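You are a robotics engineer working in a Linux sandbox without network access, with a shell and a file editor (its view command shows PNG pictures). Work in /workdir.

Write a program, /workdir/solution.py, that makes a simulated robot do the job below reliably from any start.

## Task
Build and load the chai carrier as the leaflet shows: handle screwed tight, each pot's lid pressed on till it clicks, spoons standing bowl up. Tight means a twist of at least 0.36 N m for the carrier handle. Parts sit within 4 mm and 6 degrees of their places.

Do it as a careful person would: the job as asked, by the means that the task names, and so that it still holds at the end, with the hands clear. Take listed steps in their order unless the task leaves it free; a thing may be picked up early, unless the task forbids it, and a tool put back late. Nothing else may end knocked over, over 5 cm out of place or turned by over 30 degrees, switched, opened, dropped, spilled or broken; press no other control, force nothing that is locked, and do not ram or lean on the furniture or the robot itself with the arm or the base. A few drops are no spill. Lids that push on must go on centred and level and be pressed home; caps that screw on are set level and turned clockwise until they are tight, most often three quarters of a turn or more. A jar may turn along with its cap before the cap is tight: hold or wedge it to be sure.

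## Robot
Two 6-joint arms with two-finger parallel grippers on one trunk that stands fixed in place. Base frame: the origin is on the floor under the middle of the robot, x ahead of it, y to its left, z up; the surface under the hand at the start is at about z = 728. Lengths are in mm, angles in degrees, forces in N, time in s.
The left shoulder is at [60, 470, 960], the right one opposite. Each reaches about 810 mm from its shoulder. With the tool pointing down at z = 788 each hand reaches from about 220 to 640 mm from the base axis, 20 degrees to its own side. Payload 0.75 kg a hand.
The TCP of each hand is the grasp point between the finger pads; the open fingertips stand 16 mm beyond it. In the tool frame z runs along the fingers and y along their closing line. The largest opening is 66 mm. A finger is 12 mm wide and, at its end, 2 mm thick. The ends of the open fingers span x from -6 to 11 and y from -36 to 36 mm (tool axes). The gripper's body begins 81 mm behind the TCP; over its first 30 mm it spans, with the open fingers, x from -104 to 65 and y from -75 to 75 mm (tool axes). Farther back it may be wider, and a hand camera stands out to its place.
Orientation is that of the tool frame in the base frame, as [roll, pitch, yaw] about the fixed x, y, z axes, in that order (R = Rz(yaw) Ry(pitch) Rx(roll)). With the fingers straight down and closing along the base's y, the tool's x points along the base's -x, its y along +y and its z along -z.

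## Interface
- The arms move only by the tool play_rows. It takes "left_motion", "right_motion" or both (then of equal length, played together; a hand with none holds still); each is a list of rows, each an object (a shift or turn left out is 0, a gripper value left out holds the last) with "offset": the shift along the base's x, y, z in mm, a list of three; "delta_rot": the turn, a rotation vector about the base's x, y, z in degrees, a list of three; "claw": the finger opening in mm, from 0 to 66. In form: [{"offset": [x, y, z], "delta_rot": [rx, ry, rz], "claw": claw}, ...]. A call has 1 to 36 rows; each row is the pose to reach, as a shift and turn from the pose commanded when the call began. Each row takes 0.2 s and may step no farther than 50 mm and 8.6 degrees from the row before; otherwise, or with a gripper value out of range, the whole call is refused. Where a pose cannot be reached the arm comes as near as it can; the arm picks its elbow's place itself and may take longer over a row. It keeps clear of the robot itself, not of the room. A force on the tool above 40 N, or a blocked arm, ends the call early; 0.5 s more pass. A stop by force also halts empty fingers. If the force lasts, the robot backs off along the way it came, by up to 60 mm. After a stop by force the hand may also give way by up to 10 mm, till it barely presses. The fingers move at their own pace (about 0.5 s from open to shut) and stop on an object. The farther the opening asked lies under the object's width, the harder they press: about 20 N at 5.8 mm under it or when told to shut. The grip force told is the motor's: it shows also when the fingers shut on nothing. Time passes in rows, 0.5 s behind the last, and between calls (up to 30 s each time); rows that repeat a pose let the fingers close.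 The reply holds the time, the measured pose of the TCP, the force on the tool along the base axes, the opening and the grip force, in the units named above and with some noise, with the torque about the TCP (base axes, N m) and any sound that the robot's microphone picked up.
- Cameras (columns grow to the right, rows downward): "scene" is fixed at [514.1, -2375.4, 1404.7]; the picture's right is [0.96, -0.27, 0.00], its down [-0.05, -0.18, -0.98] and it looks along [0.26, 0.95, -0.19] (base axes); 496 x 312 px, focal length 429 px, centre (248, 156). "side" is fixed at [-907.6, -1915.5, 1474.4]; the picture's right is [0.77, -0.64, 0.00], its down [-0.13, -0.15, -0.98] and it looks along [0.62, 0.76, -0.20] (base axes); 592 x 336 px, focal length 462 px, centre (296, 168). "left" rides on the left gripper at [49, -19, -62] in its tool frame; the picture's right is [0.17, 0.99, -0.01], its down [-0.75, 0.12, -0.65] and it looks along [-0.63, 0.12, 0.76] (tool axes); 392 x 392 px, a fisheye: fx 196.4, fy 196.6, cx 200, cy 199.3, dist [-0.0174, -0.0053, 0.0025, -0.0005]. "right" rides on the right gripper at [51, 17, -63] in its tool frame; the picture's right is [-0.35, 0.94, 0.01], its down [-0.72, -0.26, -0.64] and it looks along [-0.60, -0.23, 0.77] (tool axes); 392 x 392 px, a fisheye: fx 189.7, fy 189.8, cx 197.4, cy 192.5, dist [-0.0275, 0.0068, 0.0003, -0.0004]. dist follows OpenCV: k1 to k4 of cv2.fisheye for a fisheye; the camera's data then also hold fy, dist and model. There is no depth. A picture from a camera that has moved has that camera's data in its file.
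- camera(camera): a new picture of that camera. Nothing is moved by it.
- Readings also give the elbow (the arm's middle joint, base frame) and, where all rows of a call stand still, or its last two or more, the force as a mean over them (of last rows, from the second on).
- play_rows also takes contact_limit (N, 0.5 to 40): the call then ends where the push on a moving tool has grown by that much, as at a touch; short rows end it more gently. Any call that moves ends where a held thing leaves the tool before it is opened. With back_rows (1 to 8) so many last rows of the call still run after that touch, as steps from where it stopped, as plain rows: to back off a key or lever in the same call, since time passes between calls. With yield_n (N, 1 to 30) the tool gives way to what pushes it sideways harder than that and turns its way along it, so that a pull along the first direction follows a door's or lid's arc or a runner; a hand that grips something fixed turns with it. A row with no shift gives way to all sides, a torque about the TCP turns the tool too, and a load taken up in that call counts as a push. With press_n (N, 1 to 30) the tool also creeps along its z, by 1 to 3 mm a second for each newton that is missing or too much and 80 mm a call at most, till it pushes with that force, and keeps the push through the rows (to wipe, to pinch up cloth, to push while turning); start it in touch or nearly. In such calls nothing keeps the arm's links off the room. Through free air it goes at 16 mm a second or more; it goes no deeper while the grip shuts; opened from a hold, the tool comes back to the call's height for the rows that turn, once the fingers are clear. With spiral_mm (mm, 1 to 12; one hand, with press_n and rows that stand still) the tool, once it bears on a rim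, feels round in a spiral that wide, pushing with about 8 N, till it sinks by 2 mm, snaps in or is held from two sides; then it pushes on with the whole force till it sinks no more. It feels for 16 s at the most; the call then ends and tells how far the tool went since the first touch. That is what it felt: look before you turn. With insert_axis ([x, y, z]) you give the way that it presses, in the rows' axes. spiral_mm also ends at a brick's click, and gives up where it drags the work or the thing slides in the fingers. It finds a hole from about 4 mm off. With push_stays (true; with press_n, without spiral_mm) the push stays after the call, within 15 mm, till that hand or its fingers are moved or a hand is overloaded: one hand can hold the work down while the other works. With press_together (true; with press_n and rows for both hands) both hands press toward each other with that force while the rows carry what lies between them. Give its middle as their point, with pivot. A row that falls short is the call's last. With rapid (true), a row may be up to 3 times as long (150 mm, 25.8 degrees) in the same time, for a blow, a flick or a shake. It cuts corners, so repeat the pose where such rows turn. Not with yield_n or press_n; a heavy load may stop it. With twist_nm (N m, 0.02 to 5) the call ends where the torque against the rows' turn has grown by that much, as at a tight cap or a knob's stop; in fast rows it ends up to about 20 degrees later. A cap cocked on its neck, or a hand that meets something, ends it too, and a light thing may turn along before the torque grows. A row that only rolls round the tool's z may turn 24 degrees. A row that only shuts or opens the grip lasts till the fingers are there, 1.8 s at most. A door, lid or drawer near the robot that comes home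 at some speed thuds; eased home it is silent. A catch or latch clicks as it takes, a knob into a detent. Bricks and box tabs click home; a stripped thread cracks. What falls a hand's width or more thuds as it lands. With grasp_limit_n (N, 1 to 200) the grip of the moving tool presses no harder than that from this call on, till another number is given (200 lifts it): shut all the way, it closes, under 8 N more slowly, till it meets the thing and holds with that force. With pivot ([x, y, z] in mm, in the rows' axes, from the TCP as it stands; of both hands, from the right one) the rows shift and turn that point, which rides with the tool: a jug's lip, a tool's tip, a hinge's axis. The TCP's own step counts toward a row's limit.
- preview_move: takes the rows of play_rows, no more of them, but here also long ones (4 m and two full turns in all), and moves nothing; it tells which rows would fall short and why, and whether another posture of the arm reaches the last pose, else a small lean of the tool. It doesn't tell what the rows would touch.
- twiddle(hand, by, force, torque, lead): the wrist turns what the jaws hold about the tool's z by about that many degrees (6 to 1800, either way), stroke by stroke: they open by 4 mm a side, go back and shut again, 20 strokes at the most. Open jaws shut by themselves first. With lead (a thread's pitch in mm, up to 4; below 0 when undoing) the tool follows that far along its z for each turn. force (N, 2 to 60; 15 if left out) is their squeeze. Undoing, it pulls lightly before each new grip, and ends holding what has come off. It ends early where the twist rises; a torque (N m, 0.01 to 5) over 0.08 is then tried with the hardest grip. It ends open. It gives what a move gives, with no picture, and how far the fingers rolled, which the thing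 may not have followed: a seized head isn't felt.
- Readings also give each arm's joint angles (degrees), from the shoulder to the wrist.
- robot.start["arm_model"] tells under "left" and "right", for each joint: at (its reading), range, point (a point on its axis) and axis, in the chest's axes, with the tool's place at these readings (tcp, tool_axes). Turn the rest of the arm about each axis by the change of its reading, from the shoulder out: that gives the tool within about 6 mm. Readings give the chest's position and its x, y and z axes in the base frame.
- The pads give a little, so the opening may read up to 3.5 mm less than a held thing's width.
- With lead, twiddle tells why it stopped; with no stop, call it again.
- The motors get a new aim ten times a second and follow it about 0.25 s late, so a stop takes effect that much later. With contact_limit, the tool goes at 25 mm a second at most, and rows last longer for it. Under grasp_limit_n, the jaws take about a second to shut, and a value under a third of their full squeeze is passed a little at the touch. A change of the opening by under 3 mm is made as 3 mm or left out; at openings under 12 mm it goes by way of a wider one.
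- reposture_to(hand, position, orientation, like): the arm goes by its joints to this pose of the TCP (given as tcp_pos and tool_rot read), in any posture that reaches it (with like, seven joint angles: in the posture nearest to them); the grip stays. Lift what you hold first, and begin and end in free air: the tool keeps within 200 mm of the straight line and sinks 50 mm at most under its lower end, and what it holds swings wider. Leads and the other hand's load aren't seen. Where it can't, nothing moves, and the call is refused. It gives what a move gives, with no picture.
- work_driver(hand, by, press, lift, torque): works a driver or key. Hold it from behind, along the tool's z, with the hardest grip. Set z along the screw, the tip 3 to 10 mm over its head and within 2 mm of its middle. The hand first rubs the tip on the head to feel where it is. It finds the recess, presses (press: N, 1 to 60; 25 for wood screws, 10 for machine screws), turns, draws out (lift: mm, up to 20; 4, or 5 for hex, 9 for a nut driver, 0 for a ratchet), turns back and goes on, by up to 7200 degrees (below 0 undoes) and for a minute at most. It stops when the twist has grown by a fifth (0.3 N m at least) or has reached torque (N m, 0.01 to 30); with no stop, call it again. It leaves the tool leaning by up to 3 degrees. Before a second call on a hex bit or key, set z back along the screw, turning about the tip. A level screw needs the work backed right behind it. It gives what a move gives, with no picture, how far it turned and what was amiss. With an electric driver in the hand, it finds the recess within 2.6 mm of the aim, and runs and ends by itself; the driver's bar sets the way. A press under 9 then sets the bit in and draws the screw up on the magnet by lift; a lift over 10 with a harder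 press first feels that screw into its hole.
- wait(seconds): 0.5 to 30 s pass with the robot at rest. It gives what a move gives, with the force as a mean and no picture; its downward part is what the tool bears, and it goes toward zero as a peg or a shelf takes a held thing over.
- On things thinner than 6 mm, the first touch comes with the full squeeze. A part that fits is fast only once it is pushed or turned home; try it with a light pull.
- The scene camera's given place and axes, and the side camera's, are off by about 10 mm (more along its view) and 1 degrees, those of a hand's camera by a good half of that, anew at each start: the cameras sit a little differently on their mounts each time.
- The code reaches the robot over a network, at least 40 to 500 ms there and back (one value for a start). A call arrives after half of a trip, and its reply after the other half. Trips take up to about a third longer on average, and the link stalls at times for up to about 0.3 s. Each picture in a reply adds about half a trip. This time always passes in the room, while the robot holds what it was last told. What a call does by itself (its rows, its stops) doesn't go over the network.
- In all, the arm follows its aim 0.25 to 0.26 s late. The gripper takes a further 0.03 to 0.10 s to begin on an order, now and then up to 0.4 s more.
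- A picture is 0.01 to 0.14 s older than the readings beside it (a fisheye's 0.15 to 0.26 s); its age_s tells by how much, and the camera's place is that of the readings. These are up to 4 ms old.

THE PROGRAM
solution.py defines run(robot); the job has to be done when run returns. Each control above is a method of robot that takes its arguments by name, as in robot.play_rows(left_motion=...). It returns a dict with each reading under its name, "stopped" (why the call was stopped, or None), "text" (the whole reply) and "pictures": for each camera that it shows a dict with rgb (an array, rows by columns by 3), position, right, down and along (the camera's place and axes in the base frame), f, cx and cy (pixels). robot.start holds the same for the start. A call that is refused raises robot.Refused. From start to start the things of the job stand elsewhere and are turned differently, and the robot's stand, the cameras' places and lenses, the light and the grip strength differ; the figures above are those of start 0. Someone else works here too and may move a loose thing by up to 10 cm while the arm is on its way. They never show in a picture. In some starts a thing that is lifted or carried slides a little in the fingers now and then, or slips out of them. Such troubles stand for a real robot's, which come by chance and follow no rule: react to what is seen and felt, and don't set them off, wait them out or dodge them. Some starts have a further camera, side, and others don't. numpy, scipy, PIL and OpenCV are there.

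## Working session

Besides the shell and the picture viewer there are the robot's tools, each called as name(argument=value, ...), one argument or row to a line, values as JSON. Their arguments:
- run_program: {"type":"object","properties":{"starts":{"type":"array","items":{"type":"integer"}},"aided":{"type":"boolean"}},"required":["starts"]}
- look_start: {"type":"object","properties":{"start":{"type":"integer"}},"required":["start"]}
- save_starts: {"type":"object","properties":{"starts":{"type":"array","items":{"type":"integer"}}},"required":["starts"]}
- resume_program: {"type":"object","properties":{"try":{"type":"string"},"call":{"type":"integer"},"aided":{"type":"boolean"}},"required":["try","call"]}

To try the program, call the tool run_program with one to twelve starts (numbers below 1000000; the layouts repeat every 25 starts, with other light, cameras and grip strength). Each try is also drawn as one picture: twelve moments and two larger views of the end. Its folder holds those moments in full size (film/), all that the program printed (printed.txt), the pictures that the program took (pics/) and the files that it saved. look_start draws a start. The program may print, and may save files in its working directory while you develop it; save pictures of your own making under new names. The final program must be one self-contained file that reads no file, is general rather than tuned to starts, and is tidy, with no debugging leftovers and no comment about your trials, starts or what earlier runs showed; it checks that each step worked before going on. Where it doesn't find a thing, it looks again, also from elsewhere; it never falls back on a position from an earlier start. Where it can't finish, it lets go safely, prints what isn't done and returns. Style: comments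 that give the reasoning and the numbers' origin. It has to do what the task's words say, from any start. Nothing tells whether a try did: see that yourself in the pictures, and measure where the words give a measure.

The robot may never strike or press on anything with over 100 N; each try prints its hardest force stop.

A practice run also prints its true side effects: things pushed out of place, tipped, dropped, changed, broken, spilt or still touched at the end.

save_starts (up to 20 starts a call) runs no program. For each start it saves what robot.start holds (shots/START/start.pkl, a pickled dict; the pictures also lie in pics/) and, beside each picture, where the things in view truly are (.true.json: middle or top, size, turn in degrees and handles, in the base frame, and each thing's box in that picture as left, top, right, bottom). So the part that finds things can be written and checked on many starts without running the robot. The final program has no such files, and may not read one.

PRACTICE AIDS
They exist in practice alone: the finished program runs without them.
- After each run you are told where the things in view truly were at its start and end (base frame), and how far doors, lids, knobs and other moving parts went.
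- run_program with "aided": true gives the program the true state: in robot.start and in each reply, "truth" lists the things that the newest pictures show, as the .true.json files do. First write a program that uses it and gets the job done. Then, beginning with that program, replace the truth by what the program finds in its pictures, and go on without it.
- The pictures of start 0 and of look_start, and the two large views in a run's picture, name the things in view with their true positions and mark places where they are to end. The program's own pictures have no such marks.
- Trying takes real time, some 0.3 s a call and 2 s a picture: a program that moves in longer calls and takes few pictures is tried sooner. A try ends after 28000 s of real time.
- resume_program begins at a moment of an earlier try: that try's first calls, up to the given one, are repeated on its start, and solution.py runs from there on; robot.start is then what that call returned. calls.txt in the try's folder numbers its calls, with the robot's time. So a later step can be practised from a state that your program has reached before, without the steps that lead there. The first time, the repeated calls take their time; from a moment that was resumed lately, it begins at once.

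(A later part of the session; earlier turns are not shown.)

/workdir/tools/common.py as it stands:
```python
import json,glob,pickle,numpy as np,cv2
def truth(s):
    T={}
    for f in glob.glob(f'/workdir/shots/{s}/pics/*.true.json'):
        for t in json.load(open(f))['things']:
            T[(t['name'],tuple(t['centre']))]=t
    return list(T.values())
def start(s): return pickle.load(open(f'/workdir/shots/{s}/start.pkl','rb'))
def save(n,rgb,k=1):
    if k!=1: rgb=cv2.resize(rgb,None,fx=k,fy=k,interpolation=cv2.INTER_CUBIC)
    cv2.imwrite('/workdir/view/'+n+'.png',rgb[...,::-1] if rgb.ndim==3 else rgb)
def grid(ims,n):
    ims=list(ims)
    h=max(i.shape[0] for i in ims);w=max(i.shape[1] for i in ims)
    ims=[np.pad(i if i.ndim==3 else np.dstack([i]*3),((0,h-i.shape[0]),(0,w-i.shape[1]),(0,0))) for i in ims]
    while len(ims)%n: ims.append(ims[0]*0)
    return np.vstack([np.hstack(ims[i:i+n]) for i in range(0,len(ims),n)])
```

```bash
cd /workdir/tools; python3 -c "
from common import *
st,LOG=pickle.load(open('../runs/004_start0/log.pkl','rb'))
P=[l[4]['pictures'][l[1]]['rgb'][::-1,::-1] for l in LOG if l[0]=='pic']
print(len(P))
save('a',P[1],3.5)
save('b',grid([P[i] for i in (10,12,14,15,16,17)],3),1.65)
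"
```

```text
18
```

View /workdir/view/a.png

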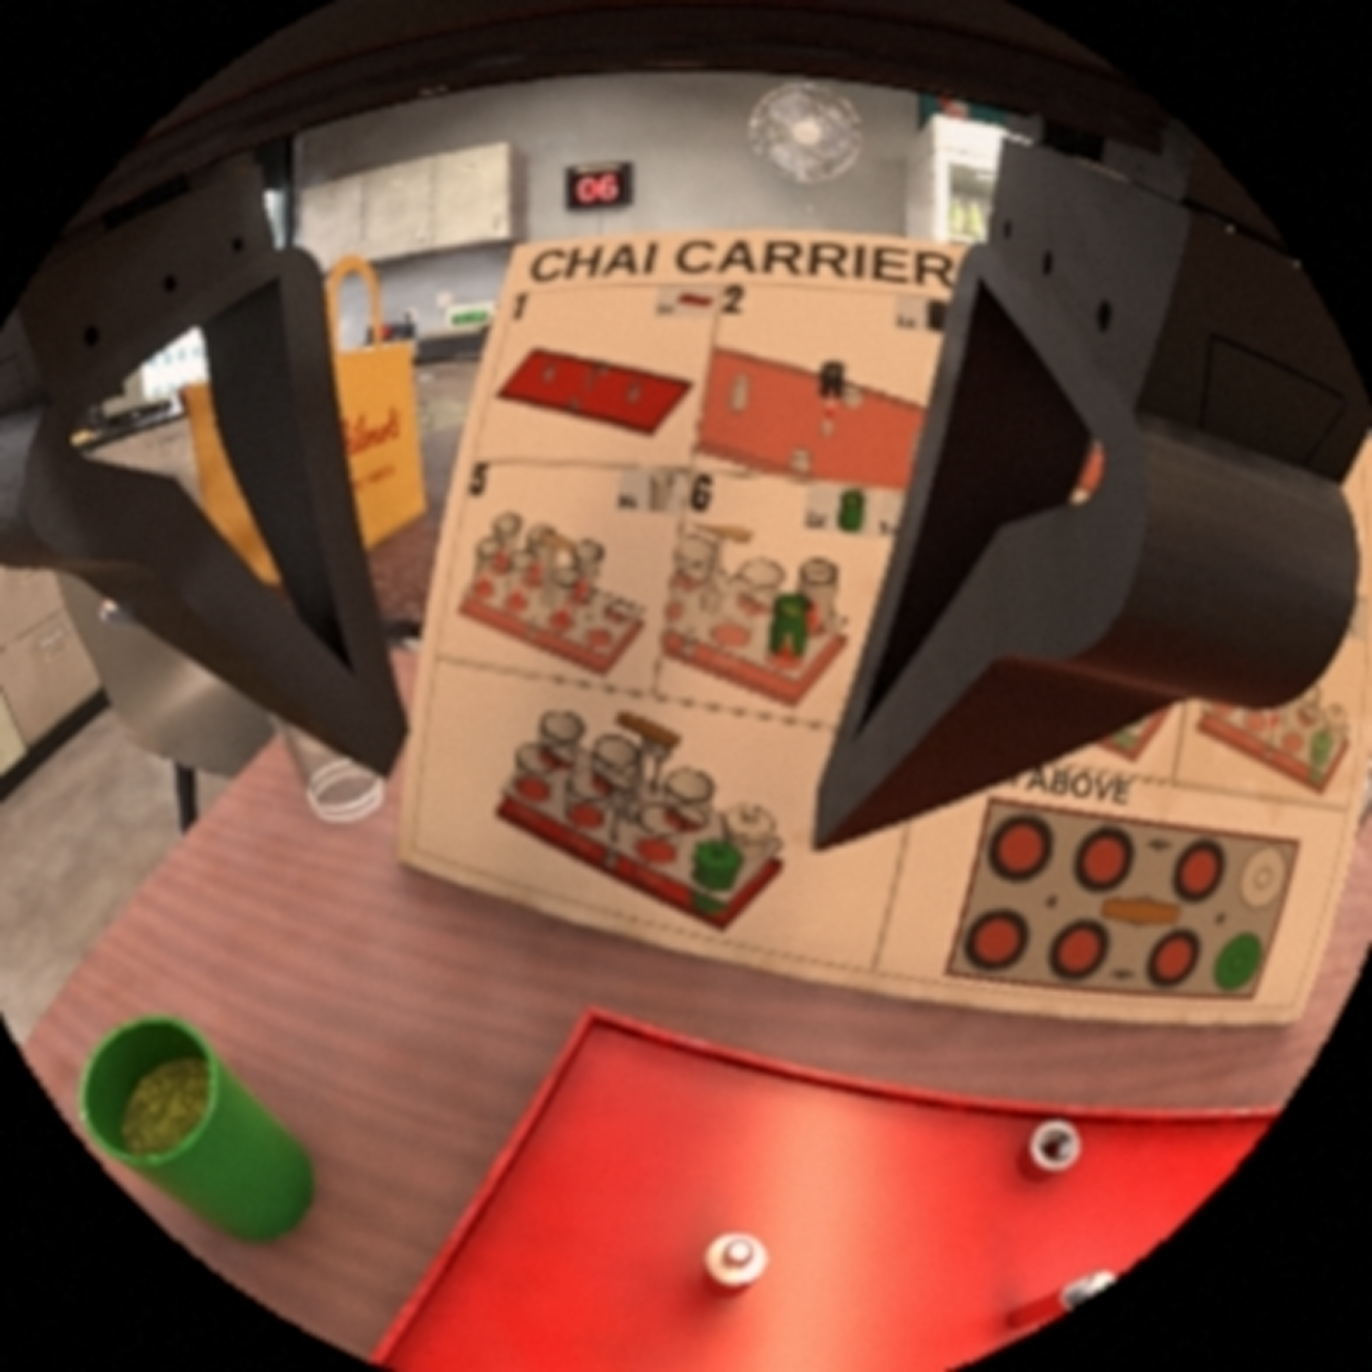

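View /workdir/view/b.png

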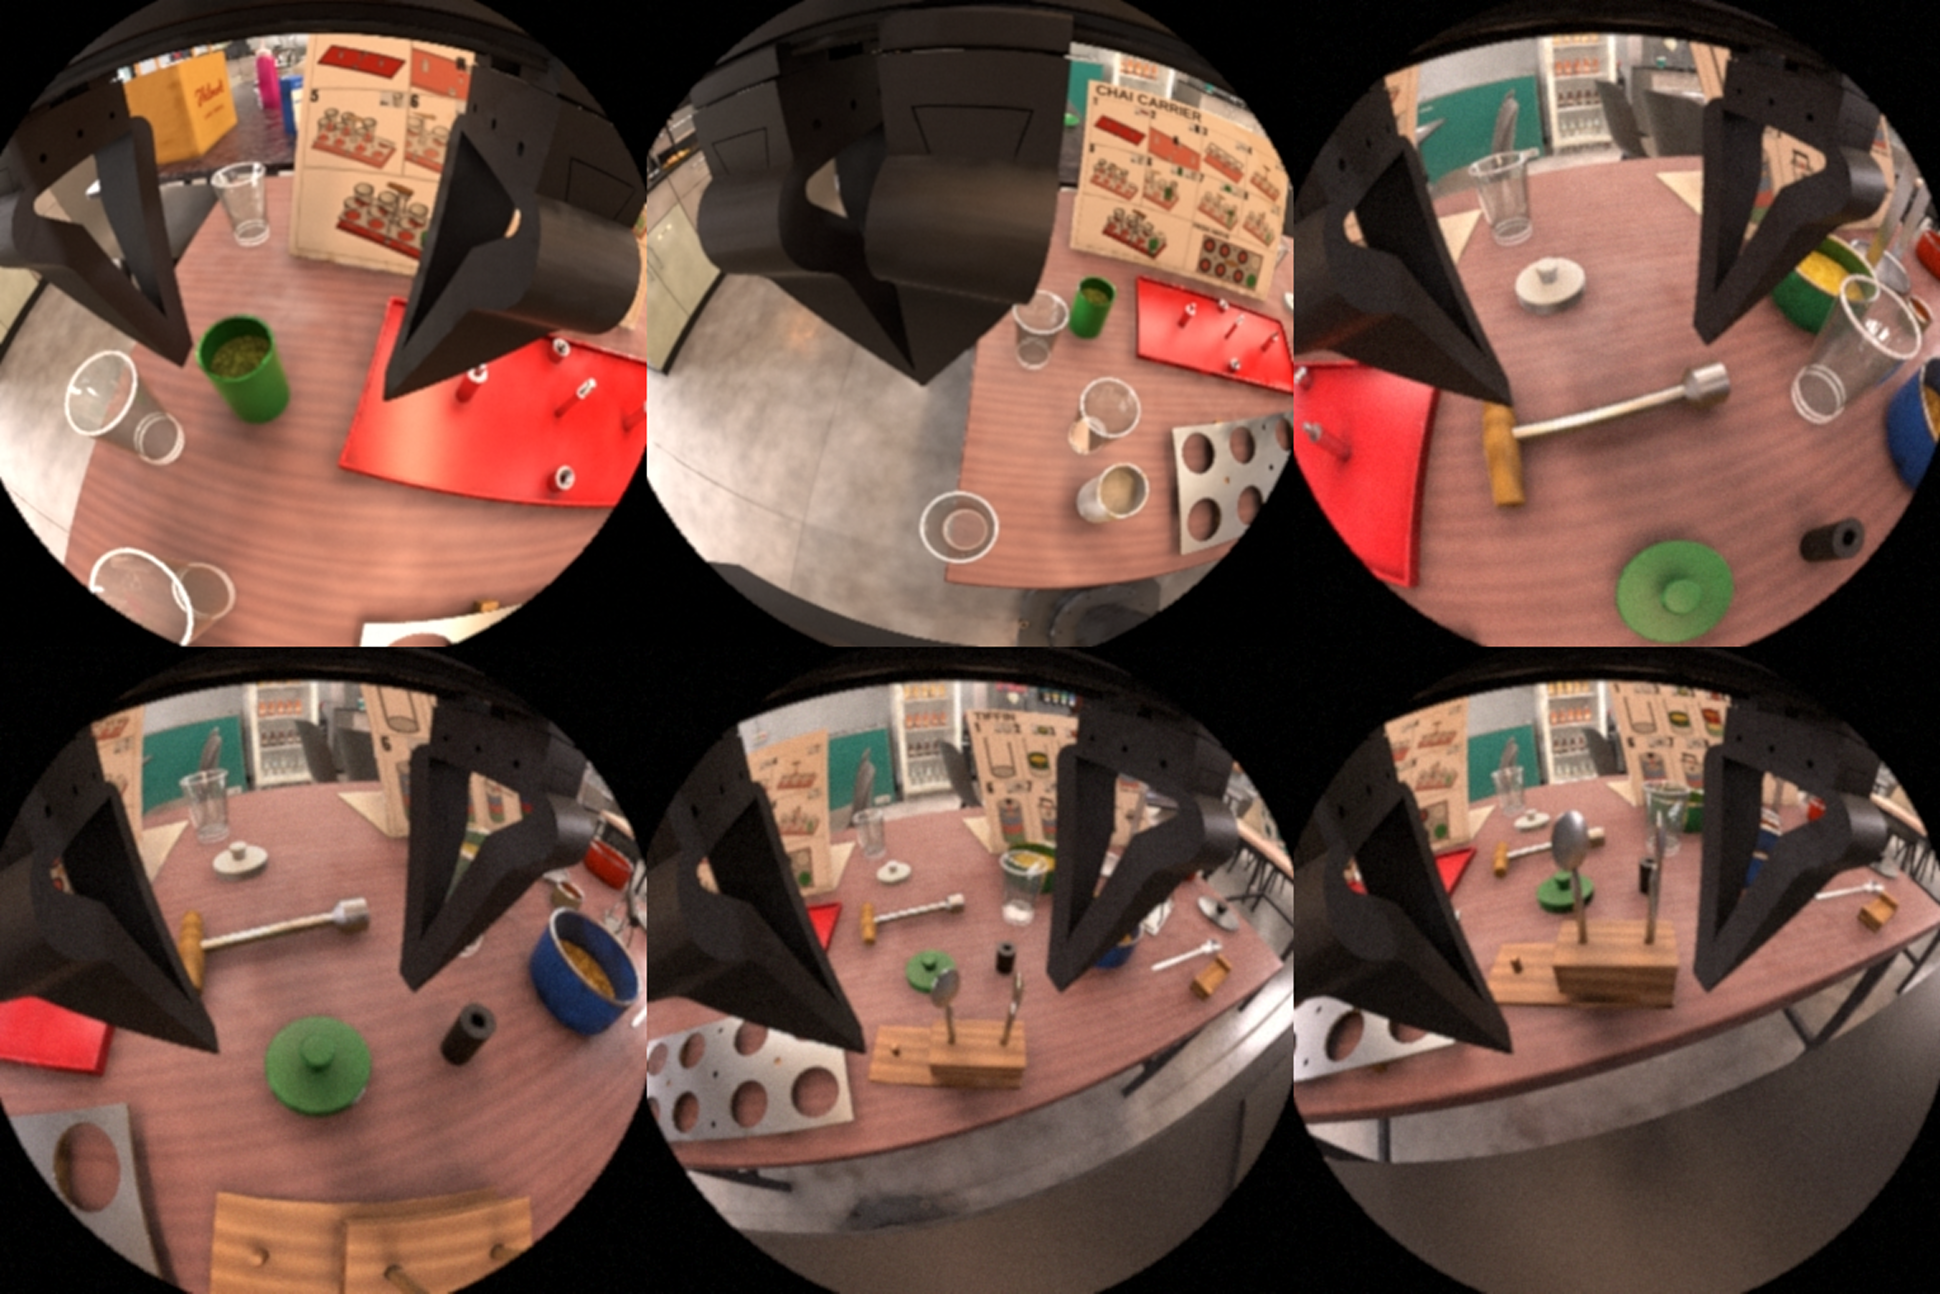

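View /workdir/runs/004_start0/film.png

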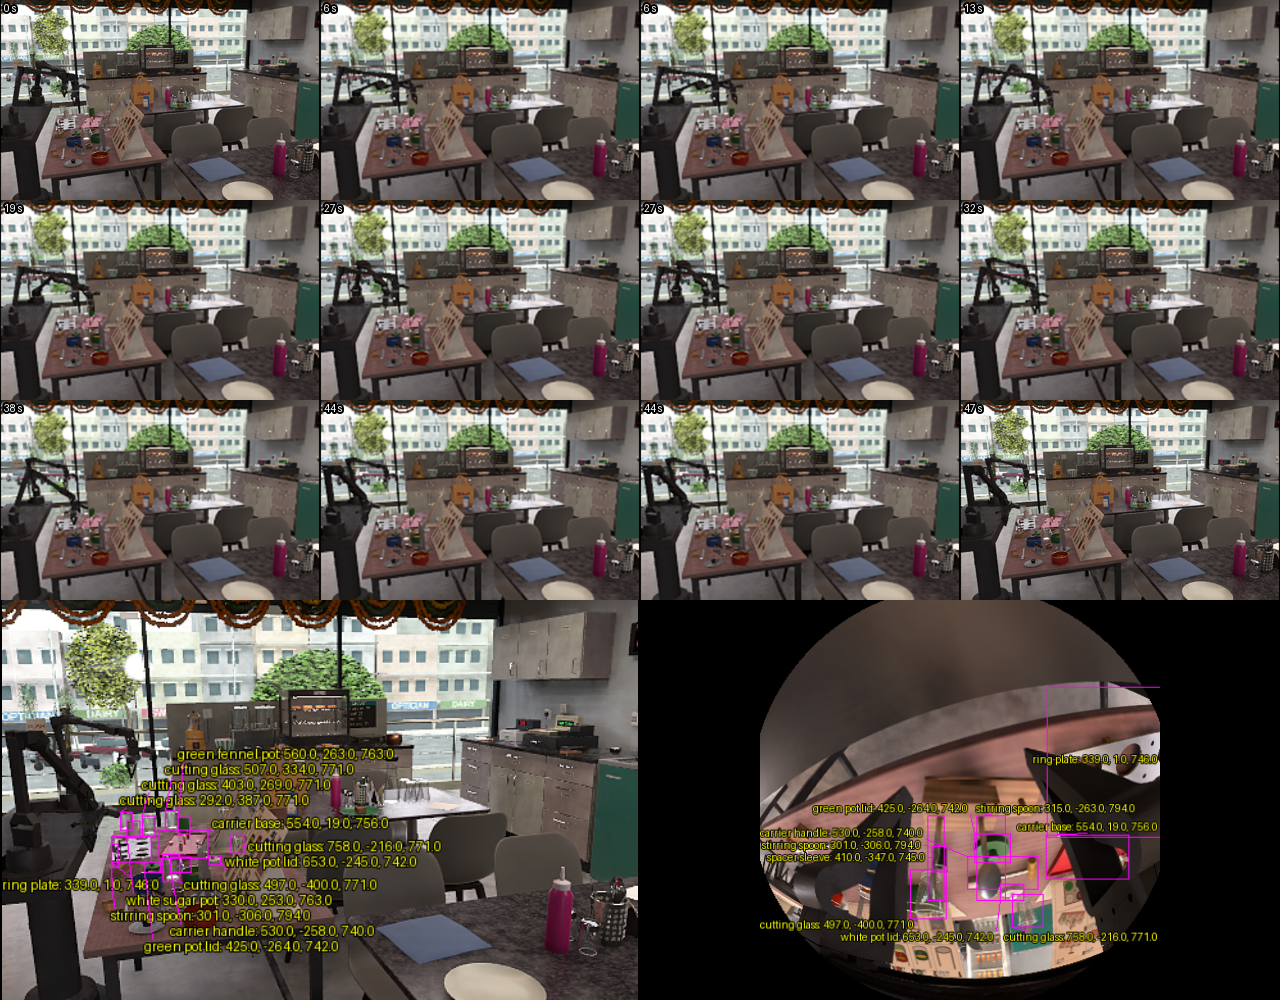

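```bash
cd /workdir && mkdir -p src && cat > tools/kin0.py <<'E'
import numpy as np, pickle, time, cv2
from scipy.spatial.transform import Rotation as Rot
def rpy(a): return Rot.from_euler('xyz',a,degrees=True).as_matrix()
def rv(a): return cv2.Rodrigues(np.radians(np.array(a,float)))[0]
def logr(R): return Rot.from_matrix(R).as_rotvec(degrees=True)
def Rx(a): return rv([a,0,0])
def Ry(a): return rv([0,a,0])
def Rz(a): return rv([0,0,a])
DOWN=rpy([180,0,180])
UP=np.array([60.,0,300]);FORE=300.;HAND=199.7
SH={'left':np.array([60.,470,960]),'right':np.array([60.,-470,960])}
def fk(side,q):
    R=Rz(q[0])@Ry(q[1]);p=SH[side]+R@UP
    R=R@Ry(q[2]);p=p+R[:,2]*FORE
    R=R@Rz(q[3])@Ry(q[4])@Rz(q[5])
    return p+R[:,2]*HAND,R
def ik(side,p,R):
    w=p-R[:,2]*HAND-SH[side]
    q0=np.degrees(np.arctan2(w[1],w[0]));r=np.hypot(w[0],w[1]);d=np.linalg.norm(w);U=np.linalg.norm(UP);o=np.degrees(np.arctan2(60,300))
    if d>600:return None
    bend=np.degrees(np.arccos((d*d-U*U-FORE**2)/(2*U*FORE)))
    a=np.degrees(np.arctan2(r,w[2])-np.arccos((d*d+U*U-FORE**2)/(2*U*d)))
    q1=a-o;q2=bend+o
    M=(Rz(q0)@Ry(q1+q2)).T@R
    q4=np.degrees(np.arccos(M[2,2]));q3=np.degrees(np.arctan2(M[1,2],M[0,2]));q5=np.degrees(np.arctan2(M[2,1],-M[2,0]))
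    return np.array([q0,q1,q2,q3,q4,q5])
def jq(side,j):
    q=np.array(j)[[0,1,3,4,5,6]]
    return q*([-1,1,1,-1,1,-1] if side=='left' else 1)
E
cd tools; python3 -c "
from common import *
from kin0 import *
np.set_printoptions(precision=2,suppress=True,linewidth=200)
for s in range(0,28,3):
  d=start(s)
  for k in('left','right'):
    m=d['arm_model'][k];q=jq(k,m['at']);p,R=fk(k,q)
    c=d['pictures'][k];Rt=rpy(d[k+'_tool_rot'])
    print(s,k,m['point'][1],d['chest position'],p-m['tcp']-[0,0,960],logr(R@np.array(m['tool_axes'])),abs(ik(k,np.array(d[k+'_tcp_pos']),Rt)-q).max().round(2),Rt.T@(c['position']-d[k+'_tcp_pos']),Rt.T@c['along'],Rt.T@c['right'],c['f'])
"; which gcc cc g++ clang; python3 -c "import sys,pkgutil;print([m.name for m in pkgutil.iter_modules() if 'site-packages' in str(m.module_finder)])"
```

```text
0 left [60.0, 470.0, 0.0] [-0.3, 0.1, 960.0] [ 0.15 -0.38 -0.14] [ 0.    0.04 -0.04] 0.15 [ 48.34 -19.83 -63.21] [-0.63  0.12  0.76] [ 0.17  0.99 -0.01] 196.4
0 right [60.0, -470.0, 0.0] [-0.3, 0.1, 960.0] [ 0.3   0.18 -0.11] [0.   0.05 0.04] 0.16 [ 50.07  18.85 -63.45] [-0.6  -0.23  0.77] [-0.35  0.94  0.01] 189.7
3 left [60.0, 470.0, 0.0] [-0.0, -0.1, 960.1] [ 0.21 -0.35 -0.07] [ 0.    0.05 -0.05] 0.13 [ 52.58 -17.1  -66.63] [-0.6   0.09  0.8 ] [0.22 0.97 0.05] 205.9
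3 right [60.0, -470.0, 0.0] [-0.0, -0.1, 960.1] [ 0.29  0.28 -0.01] [0.01 0.04 0.04] 0.11 [ 51.64   9.8  -67.52] [-0.63 -0.17  0.76] [-0.29  0.96 -0.03] 200.6
6 left [60.0, 470.0, 0.0] [0.0, 0.0, 960.0] [ 0.16 -0.34 -0.14] [-0.    0.04 -0.04] 0.17 [ 49.35 -14.26 -66.58] [-0.58  0.1   0.81] [0.29 0.95 0.09] 191.2
6 right [60.0, -470.0, 0.0] [0.0, 0.0, 960.0] [ 0.15  0.37 -0.01] [-0.    0.05  0.05] 0.18 [ 46.71  14.72 -62.83] [-0.62 -0.16  0.77] [-0.29  0.96 -0.03] 199.6
9 left [60.0, 470.0, 0.0] [0.0, 0.1, 959.9] [ 0.22 -0.34 -0.11] [-0.    0.05 -0.05] 0.18 [ 48.18 -19.07 -68.3 ] [-0.62  0.22  0.76] [ 0.23  0.97 -0.09] 198.6
9 right [60.0, -470.0, 0.0] [0.0, 0.1, 959.9] [0.27 0.19 0.05] [0.   0.05 0.05] 0.12 [ 54.76  13.23 -66.62] [-0.54 -0.13  0.83] [-0.19  0.98  0.04] 196.3
12 left [60.0, 470.0, 0.0] [-0.1, -0.0, 960.0] [ 0.2  -0.28 -0.21] [ 0.    0.05 -0.04] 0.08 [ 51.56 -11.1  -64.51] [-0.55  0.15  0.82] [ 0.22  0.98 -0.04] 200.8
12 right [60.0, -470.0, 0.0] [-0.1, -0.0, 960.0] [0.26 0.31 0.05] [0.01 0.04 0.05] 0.1 [ 47.23  18.42 -66.8 ] [-0.53 -0.21  0.82] [-0.33  0.94  0.03] 183.4
15 left [60.0, 470.0, 0.0] [-0.0, -0.1, 959.9] [ 0.17 -0.29 -0.2 ] [ 0.01  0.05 -0.05] 0.18 [ 45.58 -17.05 -68.04] [-0.59  0.16  0.79] [0.31 0.95 0.03] 209.6
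15 right [60.0, -470.0, 0.0] [-0.0, -0.1, 959.9] [ 0.26  0.26 -0.06] [0.   0.04 0.05] 0.12 [ 49.63  14.54 -62.31] [-0.59 -0.22  0.78] [-0.29  0.96  0.05] 201.5
18 left [60.0, 470.0, 0.0] [0.2, -0.0, 960.0] [ 0.18 -0.27 -0.15] [ 0.    0.05 -0.04] 0.08 [ 53.15 -13.03 -63.5 ] [-0.59  0.15  0.8 ] [ 0.2   0.98 -0.04] 198.6
18 right [60.0, -470.0, 0.0] [0.2, -0.0, 960.0] [0.33 0.27 0.02] [-0.    0.04  0.05] 0.18 [ 51.83  21.84 -66.46] [-0.56 -0.12  0.82] [-0.22  0.98 -0.01] 207.2
21 left [60.0, 470.0, 0.0] [0.0, 0.0, 959.8] [ 0.18 -0.31 -0.22] [ 0.01  0.05 -0.04] 0.2 [ 47.66 -17.31 -65.65] [-0.54  0.12  0.83] [0.27 0.96 0.03] 202.4
21 right [60.0, -470.0, 0.0] [0.0, 0.0, 959.8] [ 0.31  0.15 -0.03] [0.   0.05 0.05] 0.15 [ 49.96  17.97 -62.78] [-0.52 -0.2   0.83] [-0.31  0.95  0.03] 186.4
24 left [60.0, 470.0, 0.0] [0.1, -0.1, 960.0] [ 0.11 -0.36 -0.16] [-0.01  0.04 -0.04] 0.14 [ 55.35 -12.06 -65.92] [-0.53  0.07  0.85] [0.17 0.99 0.02] 194.9
24 right [60.0, -470.0, 0.0] [0.1, -0.1, 960.0] [ 0.35  0.2  -0.03] [-0.    0.05  0.05] 0.14 [ 42.46  19.33 -61.57] [-0.6  -0.16  0.78] [-0.23  0.97  0.03] 201.4
27 left [60.0, 470.0, 0.0] [0.1, -0.0, 959.9] [ 0.29 -0.18 -0.05] [ 0.    0.04 -0.04] 0.15 [ 48.27 -10.97 -62.97] [-0.52  0.1   0.85] [0.2  0.98 0.01] 191.3
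27 right [60.0, -470.0, 0.0] [0.1, -0.0, 959.9] [ 0.23  0.26 -0.14] [-0.    0.05  0.04] 0.11 [ 55.07   9.64 -64.71] [-0.61 -0.17  0.77] [-0.28  0.96 -0.  ] 191.6
['OpenGL', 'PIL', 'absl', 'etils', 'fsspec', 'glfw', 'importlib_resources', 'mujoco', 'numpy', 'scipy', 'typing_extensions', 'zipp']which: no gcc in (/usr/local/sbin:/usr/local/bin:/usr/sbin:/usr/bin:/sbin:/bin)
which: no cc in (/usr/local/sbin:/usr/local/bin:/usr/sbin:/usr/bin:/sbin:/bin)
which: no g++ in (/usr/local/sbin:/usr/local/bin:/usr/sbin:/usr/bin:/sbin:/bin)
which: no clang in (/usr/local/sbin:/usr/local/bin:/usr/sbin:/usr/bin:/sbin:/bin)
```

```bash
cd /workdir && cat > tools/exp_head.py <<'E'
LOG=[]
np.set_printoptions(precision=1,suppress=True,linewidth=200)
BODY=np.array([[x,y,z] for x in(-104,65) for y in(-75,75) for z in(-81,-130)]+[[x,y,16] for x in(-6,11) for y in(-36,36)],float)
class H:
    def __init__(s,robot,side):
        s.r=robot;s.side=side;s.last=robot.start
        s.p=s.pos();s.R=s.rot()
    def pos(s): return np.array(s.last[s.side+'_tcp_pos'])
    def rot(s): return rpy(s.last[s.side+'_tool_rot'])
    def rep(s,p,R):
        s.last=s.r.reposture_to(hand=s.side,position=list(map(float,p)),orientation=list(Rot.from_matrix(R).as_euler('xyz',degrees=True)))
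        s.p=np.array(p,float);s.R=R;s.say('rep')
    def say(s,tag):
        L=s.last;p=s.p;R=s.R
        print(tag,s.side,'t',L['clock'],'cmd',p,'err',(s.pos()-p),logr(s.rot()@R.T),'F',L[s.side+'_wrist_force'],L[s.side+'_torque'],'w',L[s.side+'_gripper_width'],L[s.side+'_grip_force'],L['stopped'],{k:v for k,v in L.items() if not k.startswith(('left_','right_','chest','left joints','right joints')) and k not in('text','truth','pictures','clock','stopped')})
        LOG.append((tag,s.side,p,R,{k:v for k,v in L.items() if k!='pictures'}))
    def go(s,p=None,R=None,claw=None,step=30,ang=7,hold=0,**kw):
        p=s.p if p is None else np.array(p,float); R=s.R if R is None else R
        d=p-s.p;w=logr(R@s.R.T)
        n=int(max(1,np.ceil(np.linalg.norm(d)/step),np.ceil(np.linalg.norm(w)/ang)))
        rows=[{'offset':list(d*min(i,n)/n),'delta_rot':list(w*min(i,n)/n)} for i in range(1,n+1+hold)]
        if claw is not None:
            for r in rows:r['claw']=claw
        s.last=s.r.play_rows(**{s.side+'_motion':rows},**kw)
        s.p=p;s.R=R;s.say('go')
        return s.last
    def pic(s,tag=''):
        r=s.r.camera(camera=s.side)
        LOG.append(('pic',s.side,tag,{k:v for k,v in s.last.items() if k!='pictures'},r))
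        return r
def run(robot):
    try: main(robot)
    finally: pickle.dump((robot.start,LOG),open('log.pkl','wb'));print(' '*3000)
E
cat tools/kin0.py tools/exp_head.py - > solution.py <<'E'
def main(robot):
    L=H(robot,'left');R=H(robot,'right')
    L.rep([350,400,1000],DOWN);R.rep([350,-400,1000],DOWN)
    rng=np.random.default_rng(0)
    for h,sg in((L,1),(R,-1)):
        h.go([350,150*sg,1000]);n=0
        while n<26:
            p=rng.uniform([250,-60,840],[480,200,1020])*[1,sg,1]
            az=np.degrees(np.arctan2(*(p-SH[h.side])[[1,0]]))
            Rt=Rz(az+rng.uniform(-40,40))@Ry(180-rng.uniform(-5,45))@Rz(rng.uniform(-120,120))
            w=logr(Rt@h.R.T);ok=True
            for t in np.linspace(0,1,12):
                pp=h.p+(p-h.p)*t;RR=rv(w*t)@h.R
                q=ik(h.side,pp,RR)
                if q is None or abs(q[5])>150 or abs(q[3])>100 or q[4]<20 or q[1]>60 or (BODY@RR.T+pp)[:8,2].min()<875 or (pp[2]<880 and abs(pp[1])>140):ok=False;break
            d=Rt.T@(np.array([339,1,747])-p)-[50,-16*sg,-64]
            if not ok or d@[-.25,0,.97]/np.linalg.norm(d)<.93:continue
            h.go(p,Rt,hold=1);h.pic();n+=1
        h.go([350,150*sg,1000],DOWN)
        for ax in range(3):
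            for d in [4]*6+[-4]*6:
                h.go(h.p+np.eye(3)[ax]*d)
        h.go([350,400*sg,1000],DOWN)
E
```

```text
(no output)
```

run_program(
  starts=[0,25,50],
  aided=true,
)

```text
start 0: the program ran to its end; ended at 345 s after 184 calls; force stops 0; side effects: none; picture: runs/005_start0/film.png
truly, at the start (base frame, mm): carrier base middle [554.0, 19.0, 756.0], turned -101.0 degrees; spacer sleeve middle [410.0, -347.0, 745.0], turned -123.0 degrees; ring plate middle [339.0, 1.0, 746.0], turned 92.0 degrees; cutting glass middle [497.0, -400.0, 771.0], turned -138.0 degrees; cutting glass middle [292.0, 387.0, 771.0], turned -138.0 degrees; cutting glass middle [403.0, 269.0, 771.0], turned 19.0 degrees; cutting glass middle [507.0, 334.0, 771.0], turned -68.0 degrees; cutting glass middle [764.0, 327.0, 771.0], turned -46.0 degrees; cutting glass middle [758.0, -216.0, 771.0], turned 13.0 degrees; white sugar pot middle [330.0, 253.0, 763.0], turned 76.0 degrees; green fennel pot middle [559.0, 260.0, 763.0], turned -41.0 degrees; stirring spoon middle [315.0, -263.0, 794.0], turned 116.0 degrees; stirring spoon middle [301.0, -306.0, 794.0], turned 159.0 degrees; carrier handle middle [530.0, -258.0, 740.0], turned 180.0 degrees; white pot lid middle [653.0, -245.0, 742.0], turned -159.0 degrees; green pot lid middle [425.0, -264.0, 742.0], turned -17.0 degrees
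truly, at the end (base frame, mm): carrier base middle [554.0, 19.0, 756.0], turned -101.0 degrees; spacer sleeve middle [410.0, -347.0, 745.0], turned -123.0 degrees; ring plate middle [339.0, 1.0, 746.0], turned 92.0 degrees; cutting glass middle [497.0, -400.0, 771.0], turned -138.0 degrees; cutting glass middle [292.0, 387.0, 771.0], turned -138.0 degrees; cutting glass middle [403.0, 269.0, 771.0], turned 19.0 degrees; cutting glass middle [507.0, 334.0, 771.0], turned -68.0 degrees; cutting glass middle [764.0, 327.0, 771.0], turned -46.0 degrees; cutting glass middle [758.0, -216.0, 771.0], turned 13.0 degrees; white sugar pot middle [330.0, 253.0, 763.0], turned 76.0 degrees; green fennel pot middle [559.0, 260.0, 763.0], turned -41.0 degrees; stirring spoon middle [315.0, -263.0, 794.0], turned 116.0 degrees; stirring spoon middle [301.0, -306.0, 794.0], turned 159.0 degrees; carrier handle middle [530.0, -258.0, 740.0], turned 180.0 degrees; white pot lid middle [653.0, -245.0, 742.0], turned -159.0 degrees; green pot lid middle [425.0, -264.0, 742.0], turned -17.0 degrees

start 25: the program ran to its end; ended at 309 s after 184 calls; force stops 0; side effects: none; picture: runs/005_start25/film.png
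truly, at the start (base frame, mm): carrier base middle [554.0, 19.0, 750.0], turned -101.0 degrees; spacer sleeve middle [410.0, -347.0, 739.0], turned -123.0 degrees; ring plate middle [339.0, 1.0, 739.0], turned 92.0 degrees; cutting glass middle [497.0, -400.0, 765.0], turned -138.0 degrees; cutting glass middle [292.0, 387.0, 765.0], turned -138.0 degrees; cutting glass middle [403.0, 269.0, 765.0], turned 19.0 degrees; cutting glass middle [507.0, 334.0, 765.0], turned -68.0 degrees; cutting glass middle [764.0, 327.0, 765.0], turned -46.0 degrees; cutting glass middle [758.0, -216.0, 765.0], turned 13.0 degrees; white sugar pot middle [330.0, 253.0, 757.0], turned 76.0 degrees; green fennel pot middle [559.0, 260.0, 757.0], turned -41.0 degrees; stirring spoon middle [315.0, -263.0, 788.0], turned 116.0 degrees; stirring spoon middle [301.0, -306.0, 788.0], turned 159.0 degrees; carrier handle middle [530.0, -258.0, 734.0], turned 180.0 degrees; white pot lid middle [653.0, -245.0, 735.0], turned -159.0 degrees; green pot lid middle [425.0, -264.0, 735.0], turned -17.0 degrees
truly, at the end (base frame, mm): carrier base middle [554.0, 19.0, 750.0], turned -101.0 degrees; spacer sleeve middle [410.0, -347.0, 739.0], turned -123.0 degrees; ring plate middle [339.0, 1.0, 739.0], turned 92.0 degrees; cutting glass middle [497.0, -400.0, 765.0], turned -138.0 degrees; cutting glass middle [292.0, 387.0, 765.0], turned -138.0 degrees; cutting glass middle [403.0, 269.0, 765.0], turned 19.0 degrees; cutting glass middle [507.0, 334.0, 765.0], turned -68.0 degrees; cutting glass middle [764.0, 327.0, 765.0], turned -46.0 degrees; cutting glass middle [758.0, -216.0, 765.0], turned 13.0 degrees; white sugar pot middle [330.0, 253.0, 757.0], turned 76.0 degrees; green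 fennel pot middle [559.0, 260.0, 757.0], turned -41.0 degrees; stirring spoon middle [315.0, -263.0, 788.0], turned 116.0 degrees; stirring spoon middle [301.0, -306.0, 788.0], turned 159.0 degrees; carrier handle middle [530.0, -258.0, 734.0], turned 180.0 degrees; white pot lid middle [653.0, -245.0, 735.0], turned -159.0 degrees; green pot lid middle [425.0, -264.0, 735.0], turned -17.0 degrees

start 50: the program ran to its end; ended at 287 s after 184 calls; force stops 0; side effects: none; picture: runs/005_start50/film.png
truly, at the start (base frame, mm): carrier base middle [554.0, 19.0, 748.0], turned -101.0 degrees; spacer sleeve middle [410.0, -347.0, 737.0], turned -122.0 degrees; ring plate middle [339.0, 1.0, 738.0], turned 92.0 degrees; cutting glass middle [497.0, -400.0, 763.0], turned -138.0 degrees; cutting glass middle [292.0, 387.0, 763.0], turned -138.0 degrees; cutting glass middle [403.0, 269.0, 763.0], turned 19.0 degrees; cutting glass middle [507.0, 335.0, 763.0], turned -68.0 degrees; cutting glass middle [764.0, 327.0, 763.0], turned -46.0 degrees; cutting glass middle [758.0, -216.0, 763.0], turned 13.0 degrees; white sugar pot middle [330.0, 253.0, 755.0], turned 76.0 degrees; green fennel pot middle [559.0, 260.0, 755.0], turned -41.0 degrees; stirring spoon middle [315.0, -263.0, 786.0], turned 116.0 degrees; stirring spoon middle [301.0, -306.0, 786.0], turned 159.0 degrees; carrier handle middle [530.0, -258.0, 732.0], turned 180.0 degrees; white pot lid middle [653.0, -245.0, 734.0], turned -159.0 degrees; green pot lid middle [425.0, -264.0, 734.0], turned -17.0 degrees
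truly, at the end (base frame, mm): carrier base middle [554.0, 19.0, 748.0], turned -101.0 degrees; spacer sleeve middle [410.0, -347.0, 737.0], turned -122.0 degrees; ring plate middle [339.0, 1.0, 738.0], turned 92.0 degrees; cutting glass middle [497.0, -400.0, 763.0], turned -138.0 degrees; cutting glass middle [292.0, 387.0, 763.0], turned -138.0 degrees; cutting glass middle [403.0, 269.0, 763.0], turned 19.0 degrees; cutting glass middle [507.0, 335.0, 763.0], turned -68.0 degrees; cutting glass middle [764.0, 327.0, 763.0], turned -46.0 degrees; cutting glass middle [758.0, -216.0, 763.0], turned 13.0 degrees; white sugar pot middle [330.0, 253.0, 755.0], turned 76.0 degrees; green fennel pot middle [559.0, 260.0, 755.0], turned -41.0 degrees; stirring spoon middle [315.0, -263.0, 786.0], turned 116.0 degrees; stirring spoon middle [301.0, -306.0, 786.0], turned 159.0 degrees; carrier handle middle [530.0, -258.0, 732.0], turned 180.0 degrees; white pot lid middle [653.0, -245.0, 734.0], turned -159.0 degrees; green pot lid middle [425.0, -264.0, 734.0], turned -17.0 degrees
```

```bash
cd /workdir; ls runs; cut -c1-200 runs/005_start0/printed.txt | sed -n '1,6p;29,66p'
```

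```text
003_start1
004_start0
005_start0
005_start25
005_start50
rep left t 1.7 cmd [ 350.  400. 1000.] err [ 1.3 -2.  -8. ] [ 0.4  1.5 -0.1] F [11.9, -3.9, 2.9] [0.08, 0.2, -0.01] w 66.0 0.0 None {}
rep right t 3.3 cmd [ 350. -400. 1000.] err [ 1.5  1.1 -7.1] [-0.5  1.4  0.2] F [10.3, 3.1, 3.0] [-0.08, 0.28, -0.03] w 66.0 0.0 None {}
go left t 6.1 cmd [ 350.  150. 1000.] err [-1.4  3.5 -5.5] [ 0.6  0.5 -0.1] F [-8.5, 11.0, -4.9] [-0.25, -0.14, -0.04] w 66.0 0.1 None {}
go left t 8.0 cmd [ 361.7  171.3 1008.1] err [ -0.6  -1.3 -15.2] [1.7 1.8 0.1] F [9.7, -10.4, 1.5] [0.26, 0.19, -0.04] w 66.0 0.1 None {}
go left t 11.3 cmd [386.7  27.9 910.5] err [-1.5  3.8 -8. ] [0.5 0.7 0.6] F [-10.9, 16.1, -2.1] [-0.33, -0.11, 0.03] w 66.0 0.0 None {}
go left t 15.7 cmd [269.3 156.5 981.7] err [ -0.4  -0.8 -11.3] [ 1.3  1.2 -0.2] F [6.7, -8.5, -1.5] [-0.14, -0.03, 0.05] w 66.0 0.1 None {}
go left t 121.5 cmd [388.9  73.9 989.9] err [-0.2  3.2 -6.7] [ 0.6  0.6 -0.1] F [-11.7, 14.2, -5.5] [-0.22, -0.28, -0.04] w 66.0 0.1 None {}
go left t 127.2 cmd [ 350.  150. 1000.] err [ -0.1  -1.6 -17.1] [ 1.7  1.5 -0.7] F [10.3, -12.5, 3.1] [0.26, 0.2, -0.04] w 66.0 0.0 None {}
go left t 128.4 cmd [ 354.  150. 1000.] err [ -2.3   0.6 -17.4] [ 1.7  1.5 -0.3] F [-0.1, -0.3, -3.5] [0.08, -0.03, 0.0] w 66.0 0.0 None {}
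go left t 129.5 cmd [ 358.  150. 1000.] err [ -2.    0.4 -13.5] [ 1.2  1.1 -0.3] F [-6.1, 4.8, -5.3] [-0.17, -0.26, 0.07] w 66.0 0.1 None {}
go left t 130.9 cmd [ 362.  150. 1000.] err [-2.1  1.1 -9.6] [ 0.8  0.8 -0.3] F [-8.1, 7.6, -4.9] [-0.19, -0.25, -0.02] w 66.0 0.0 None {}
go left t 132.1 cmd [ 366.  150. 1000.] err [-3.8  0.2 -5.9] [0.7 0.6 0.1] F [-11.5, 10.8, -4.9] [-0.26, -0.19, 0.01] w 66.0 0.1 None {}
go left t 133.2 cmd [ 370.  150. 1000.] err [-3.1  0.5 -5.5] [0.6 0.6 0.2] F [-10.4, 10.6, -5.6] [-0.28, -0.11, 0.07] w 66.0 0.1 None {}
go left t 134.3 cmd [ 374.  150. 1000.] err [-3.2  0.1 -5.7] [0.6 0.6 0.2] F [-10.8, 10.1, -5.0] [-0.21, -0.13, 0.02] w 66.0 0.1 None {}
go left t 135.5 cmd [ 370.  150. 1000.] err [ 1.  -0.1 -5.9] [0.6 0.6 0.2] F [-0.2, 0.7, 1.0] [-0.02, 0.09, -0.04] w 66.0 0.3 None {}
go left t 136.6 cmd [ 366.  150. 1000.] err [ 1.9  0.1 -9.8] [1.1 1.  0.2] F [6.8, -6.1, 4.7] [0.17, 0.24, -0.02] w 66.0 0.0 None {}
go left t 137.8 cmd [ 362.  150. 1000.] err [  2.1   0.3 -14.2] [1.5 1.4 0.2] F [10.3, -10.0, 3.3] [0.17, 0.22, -0.02] w 66.0 0.0 None {}
go left t 138.9 cmd [ 358.  150. 1000.] err [  1.9   0.1 -17.8] [1.9 1.8 0.2] F [11.8, -12.2, 3.1] [0.18, 0.27, -0.02] w 66.0 0.0 None {}
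go left t 140.0 cmd [ 354.  150. 1000.] err [  1.9   0.2 -17.5] [1.9 1.7 0.2] F [11.2, -12.1, 3.1] [0.14, 0.25, -0.01] w 66.0 0.0 None {}
go left t 141.1 cmd [ 350.  150. 1000.] err [  2.    0.2 -17.5] [1.9 1.7 0.2] F [11.9, -11.7, 1.7] [0.1, 0.2, -0.01] w 66.0 0.1 None {}
go left t 142.2 cmd [ 350.  154. 1000.] err [ -0.3  -1.6 -16.8] [1.8 1.6 0.2] F [10.1, -13.5, 2.6] [0.17, 0.27, 0.04] w 66.0 0.1 None {}
go left t 143.4 cmd [ 350.  158. 1000.] err [ -0.3  -1.9 -16.7] [1.8 1.7 0.2] F [10.7, -11.9, 3.5] [0.18, 0.22, 0.05] w 66.0 0.0 None {}
go left t 144.5 cmd [ 350.  162. 1000.] err [ -0.8  -1.8 -16.4] [1.8 1.7 0.3] F [10.9, -12.3, 2.8] [0.17, 0.23, 0.01] w 66.0 0.1 None {}
go left t 145.7 cmd [ 350.  166. 1000.] err [ -0.3  -2.5 -16.1] [1.8 1.7 0.2] F [10.0, -12.0, 2.1] [0.13, 0.22, 0.03] w 66.0 0.0 None {}
go left t 146.9 cmd [ 350.  170. 1000.] err [ -0.5  -2.4 -15.9] [1.7 1.6 0.2] F [9.9, -12.7, 2.0] [0.11, 0.19, 0.05] w 66.0 0.0 None {}
go left t 148.0 cmd [ 350.  174. 1000.] err [ -1.1  -2.2 -16. ] [1.8 1.7 0.2] F [9.9, -12.1, 2.4] [0.17, 0.27, 0.04] w 66.0 0.0 None {}
go left t 149.1 cmd [ 350.  170. 1000.] err [ -0.9   2.1 -16.1] [1.8 1.7 0.2] F [-0.2, 1.2, -5.0] [-0.02, 0.02, -0.05] w 66.0 0.1 None {}
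go left t 150.2 cmd [ 350.  166. 1000.] err [ -0.9   2.5 -12.8] [1.3 1.3 0.1] F [-4.5, 6.3, -5.3] [-0.31, -0.19, 0.0] w 66.0 0.0 None {}
go left t 151.3 cmd [ 350.  162. 1000.] err [-1.8  2.4 -9.1] [1.  1.  0.2] F [-6.6, 7.7, -6.4] [-0.25, -0.18, 0.0] w 66.0 0.2 None {}
go left t 152.5 cmd [ 350.  158. 1000.] err [-1.5  2.6 -5.3] [0.6 0.6 0.2] F [-9.4, 10.3, -5.3] [-0.25, -0.2, -0.01] w 66.0 0.0 None {}
go left t 153.6 cmd [ 350.  154. 1000.] err [-1.3  3.  -5.4] [0.6 0.5 0.2] F [-9.2, 10.5, -5.1] [-0.26, -0.17, -0.04] w 66.0 0.0 None {}
go left t 154.7 cmd [ 350.  150. 1000.] err [-1.   2.2 -4.7] [0.6 0.5 0.2] F [-8.5, 10.8, -4.5] [-0.22, -0.14, -0.03] w 66.0 0.0 None {}
go left t 155.8 cmd [ 350.  150. 1004.] err [-1.6  1.9 -5.9] [0.7 0.6 0.1] F [-7.7, 10.1, -4.9] [-0.27, -0.14, 0.0] w 66.0 0.1 None {}
go left t 156.9 cmd [ 350.  150. 1008.] err [-1.2  1.9 -6.4] [0.7 0.6 0.2] F [-8.9, 10.3, -5.1] [-0.26, -0.15, 0.01] w 66.0 0.0 None {}
go left t 158.0 cmd [ 350.  150. 1012.] err [-0.8  1.5 -6.7] [0.7 0.6 0.2] F [-8.9, 10.2, -5.7] [-0.26, -0.15, -0.03] w 66.0 0.2 None {}
go left t 159.1 cmd [ 350.  150. 1016.] err [-1.   1.9 -7.4] [0.8 0.7 0.2] F [-8.0, 10.3, -5.3] [-0.28, -0.13, 0.0] w 66.0 0.0 None {}
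go left t 160.2 cmd [ 350.  150. 1020.] err [-0.6  1.4 -7. ] [0.7 0.7 0.2] F [-8.4, 9.9, -5.3] [-0.23, -0.15, 0.02] w 66.0 0.1 None {}
go left t 161.4 cmd [ 350.  150. 1024.] err [-0.8  2.  -8.6] [0.9 0.8 0.2] F [-8.2, 7.8, -5.9] [-0.28, -0.17, -0.01] w 66.0 0.0 None {}
go left t 162.5 cmd [ 350.  150. 1020.] err [-0.2  1.2 -4.4] [0.7 0.6 0.2] F [-0.5, 1.8, 2.4] [0.16, 0.25, -0.05] w 66.0 0.2 None {}
go left t 163.7 cmd [ 350.  150. 1016.] err [ 0.7  0.  -1.6] [0.4 0.3 0.2] F [2.8, -3.0, 5.9] [0.21, 0.26, -0.01] w 66.0 0.1 None {}
go left t 164.8 cmd [ 350.  150. 1012.] err [ 0.1  0.8 -2.8] [0.5 0.5 0.2] F [3.3, -2.1, 5.4] [0.2, 0.26, 0.0] w 66.0 0.0 None {}
go left t 166.0 cmd [ 350.  150. 1008.] err [ 0.4  0.6 -2.2] [0.4 0.3 0.1] F [2.9, -1.9, 5.5] [0.2, 0.21, -0.02] w 66.0 0.0 None {}
go left t 167.2 cmd [ 350.  150. 1004.] err [ 0.   0.7 -1.4] [0.4 0.3 0.1] F [2.4, -2.3, 4.3] [0.18, 0.25, 0.03] w 66.0 0.0 None {}
go left t 168.3 cmd [ 350.  150. 1000.] err [ 0.   0.5 -0.6] [0.3 0.2 0.1] F [2.3, -1.4, 4.3] [0.17, 0.25, -0.01] w 66.0 0.1 None {}
```

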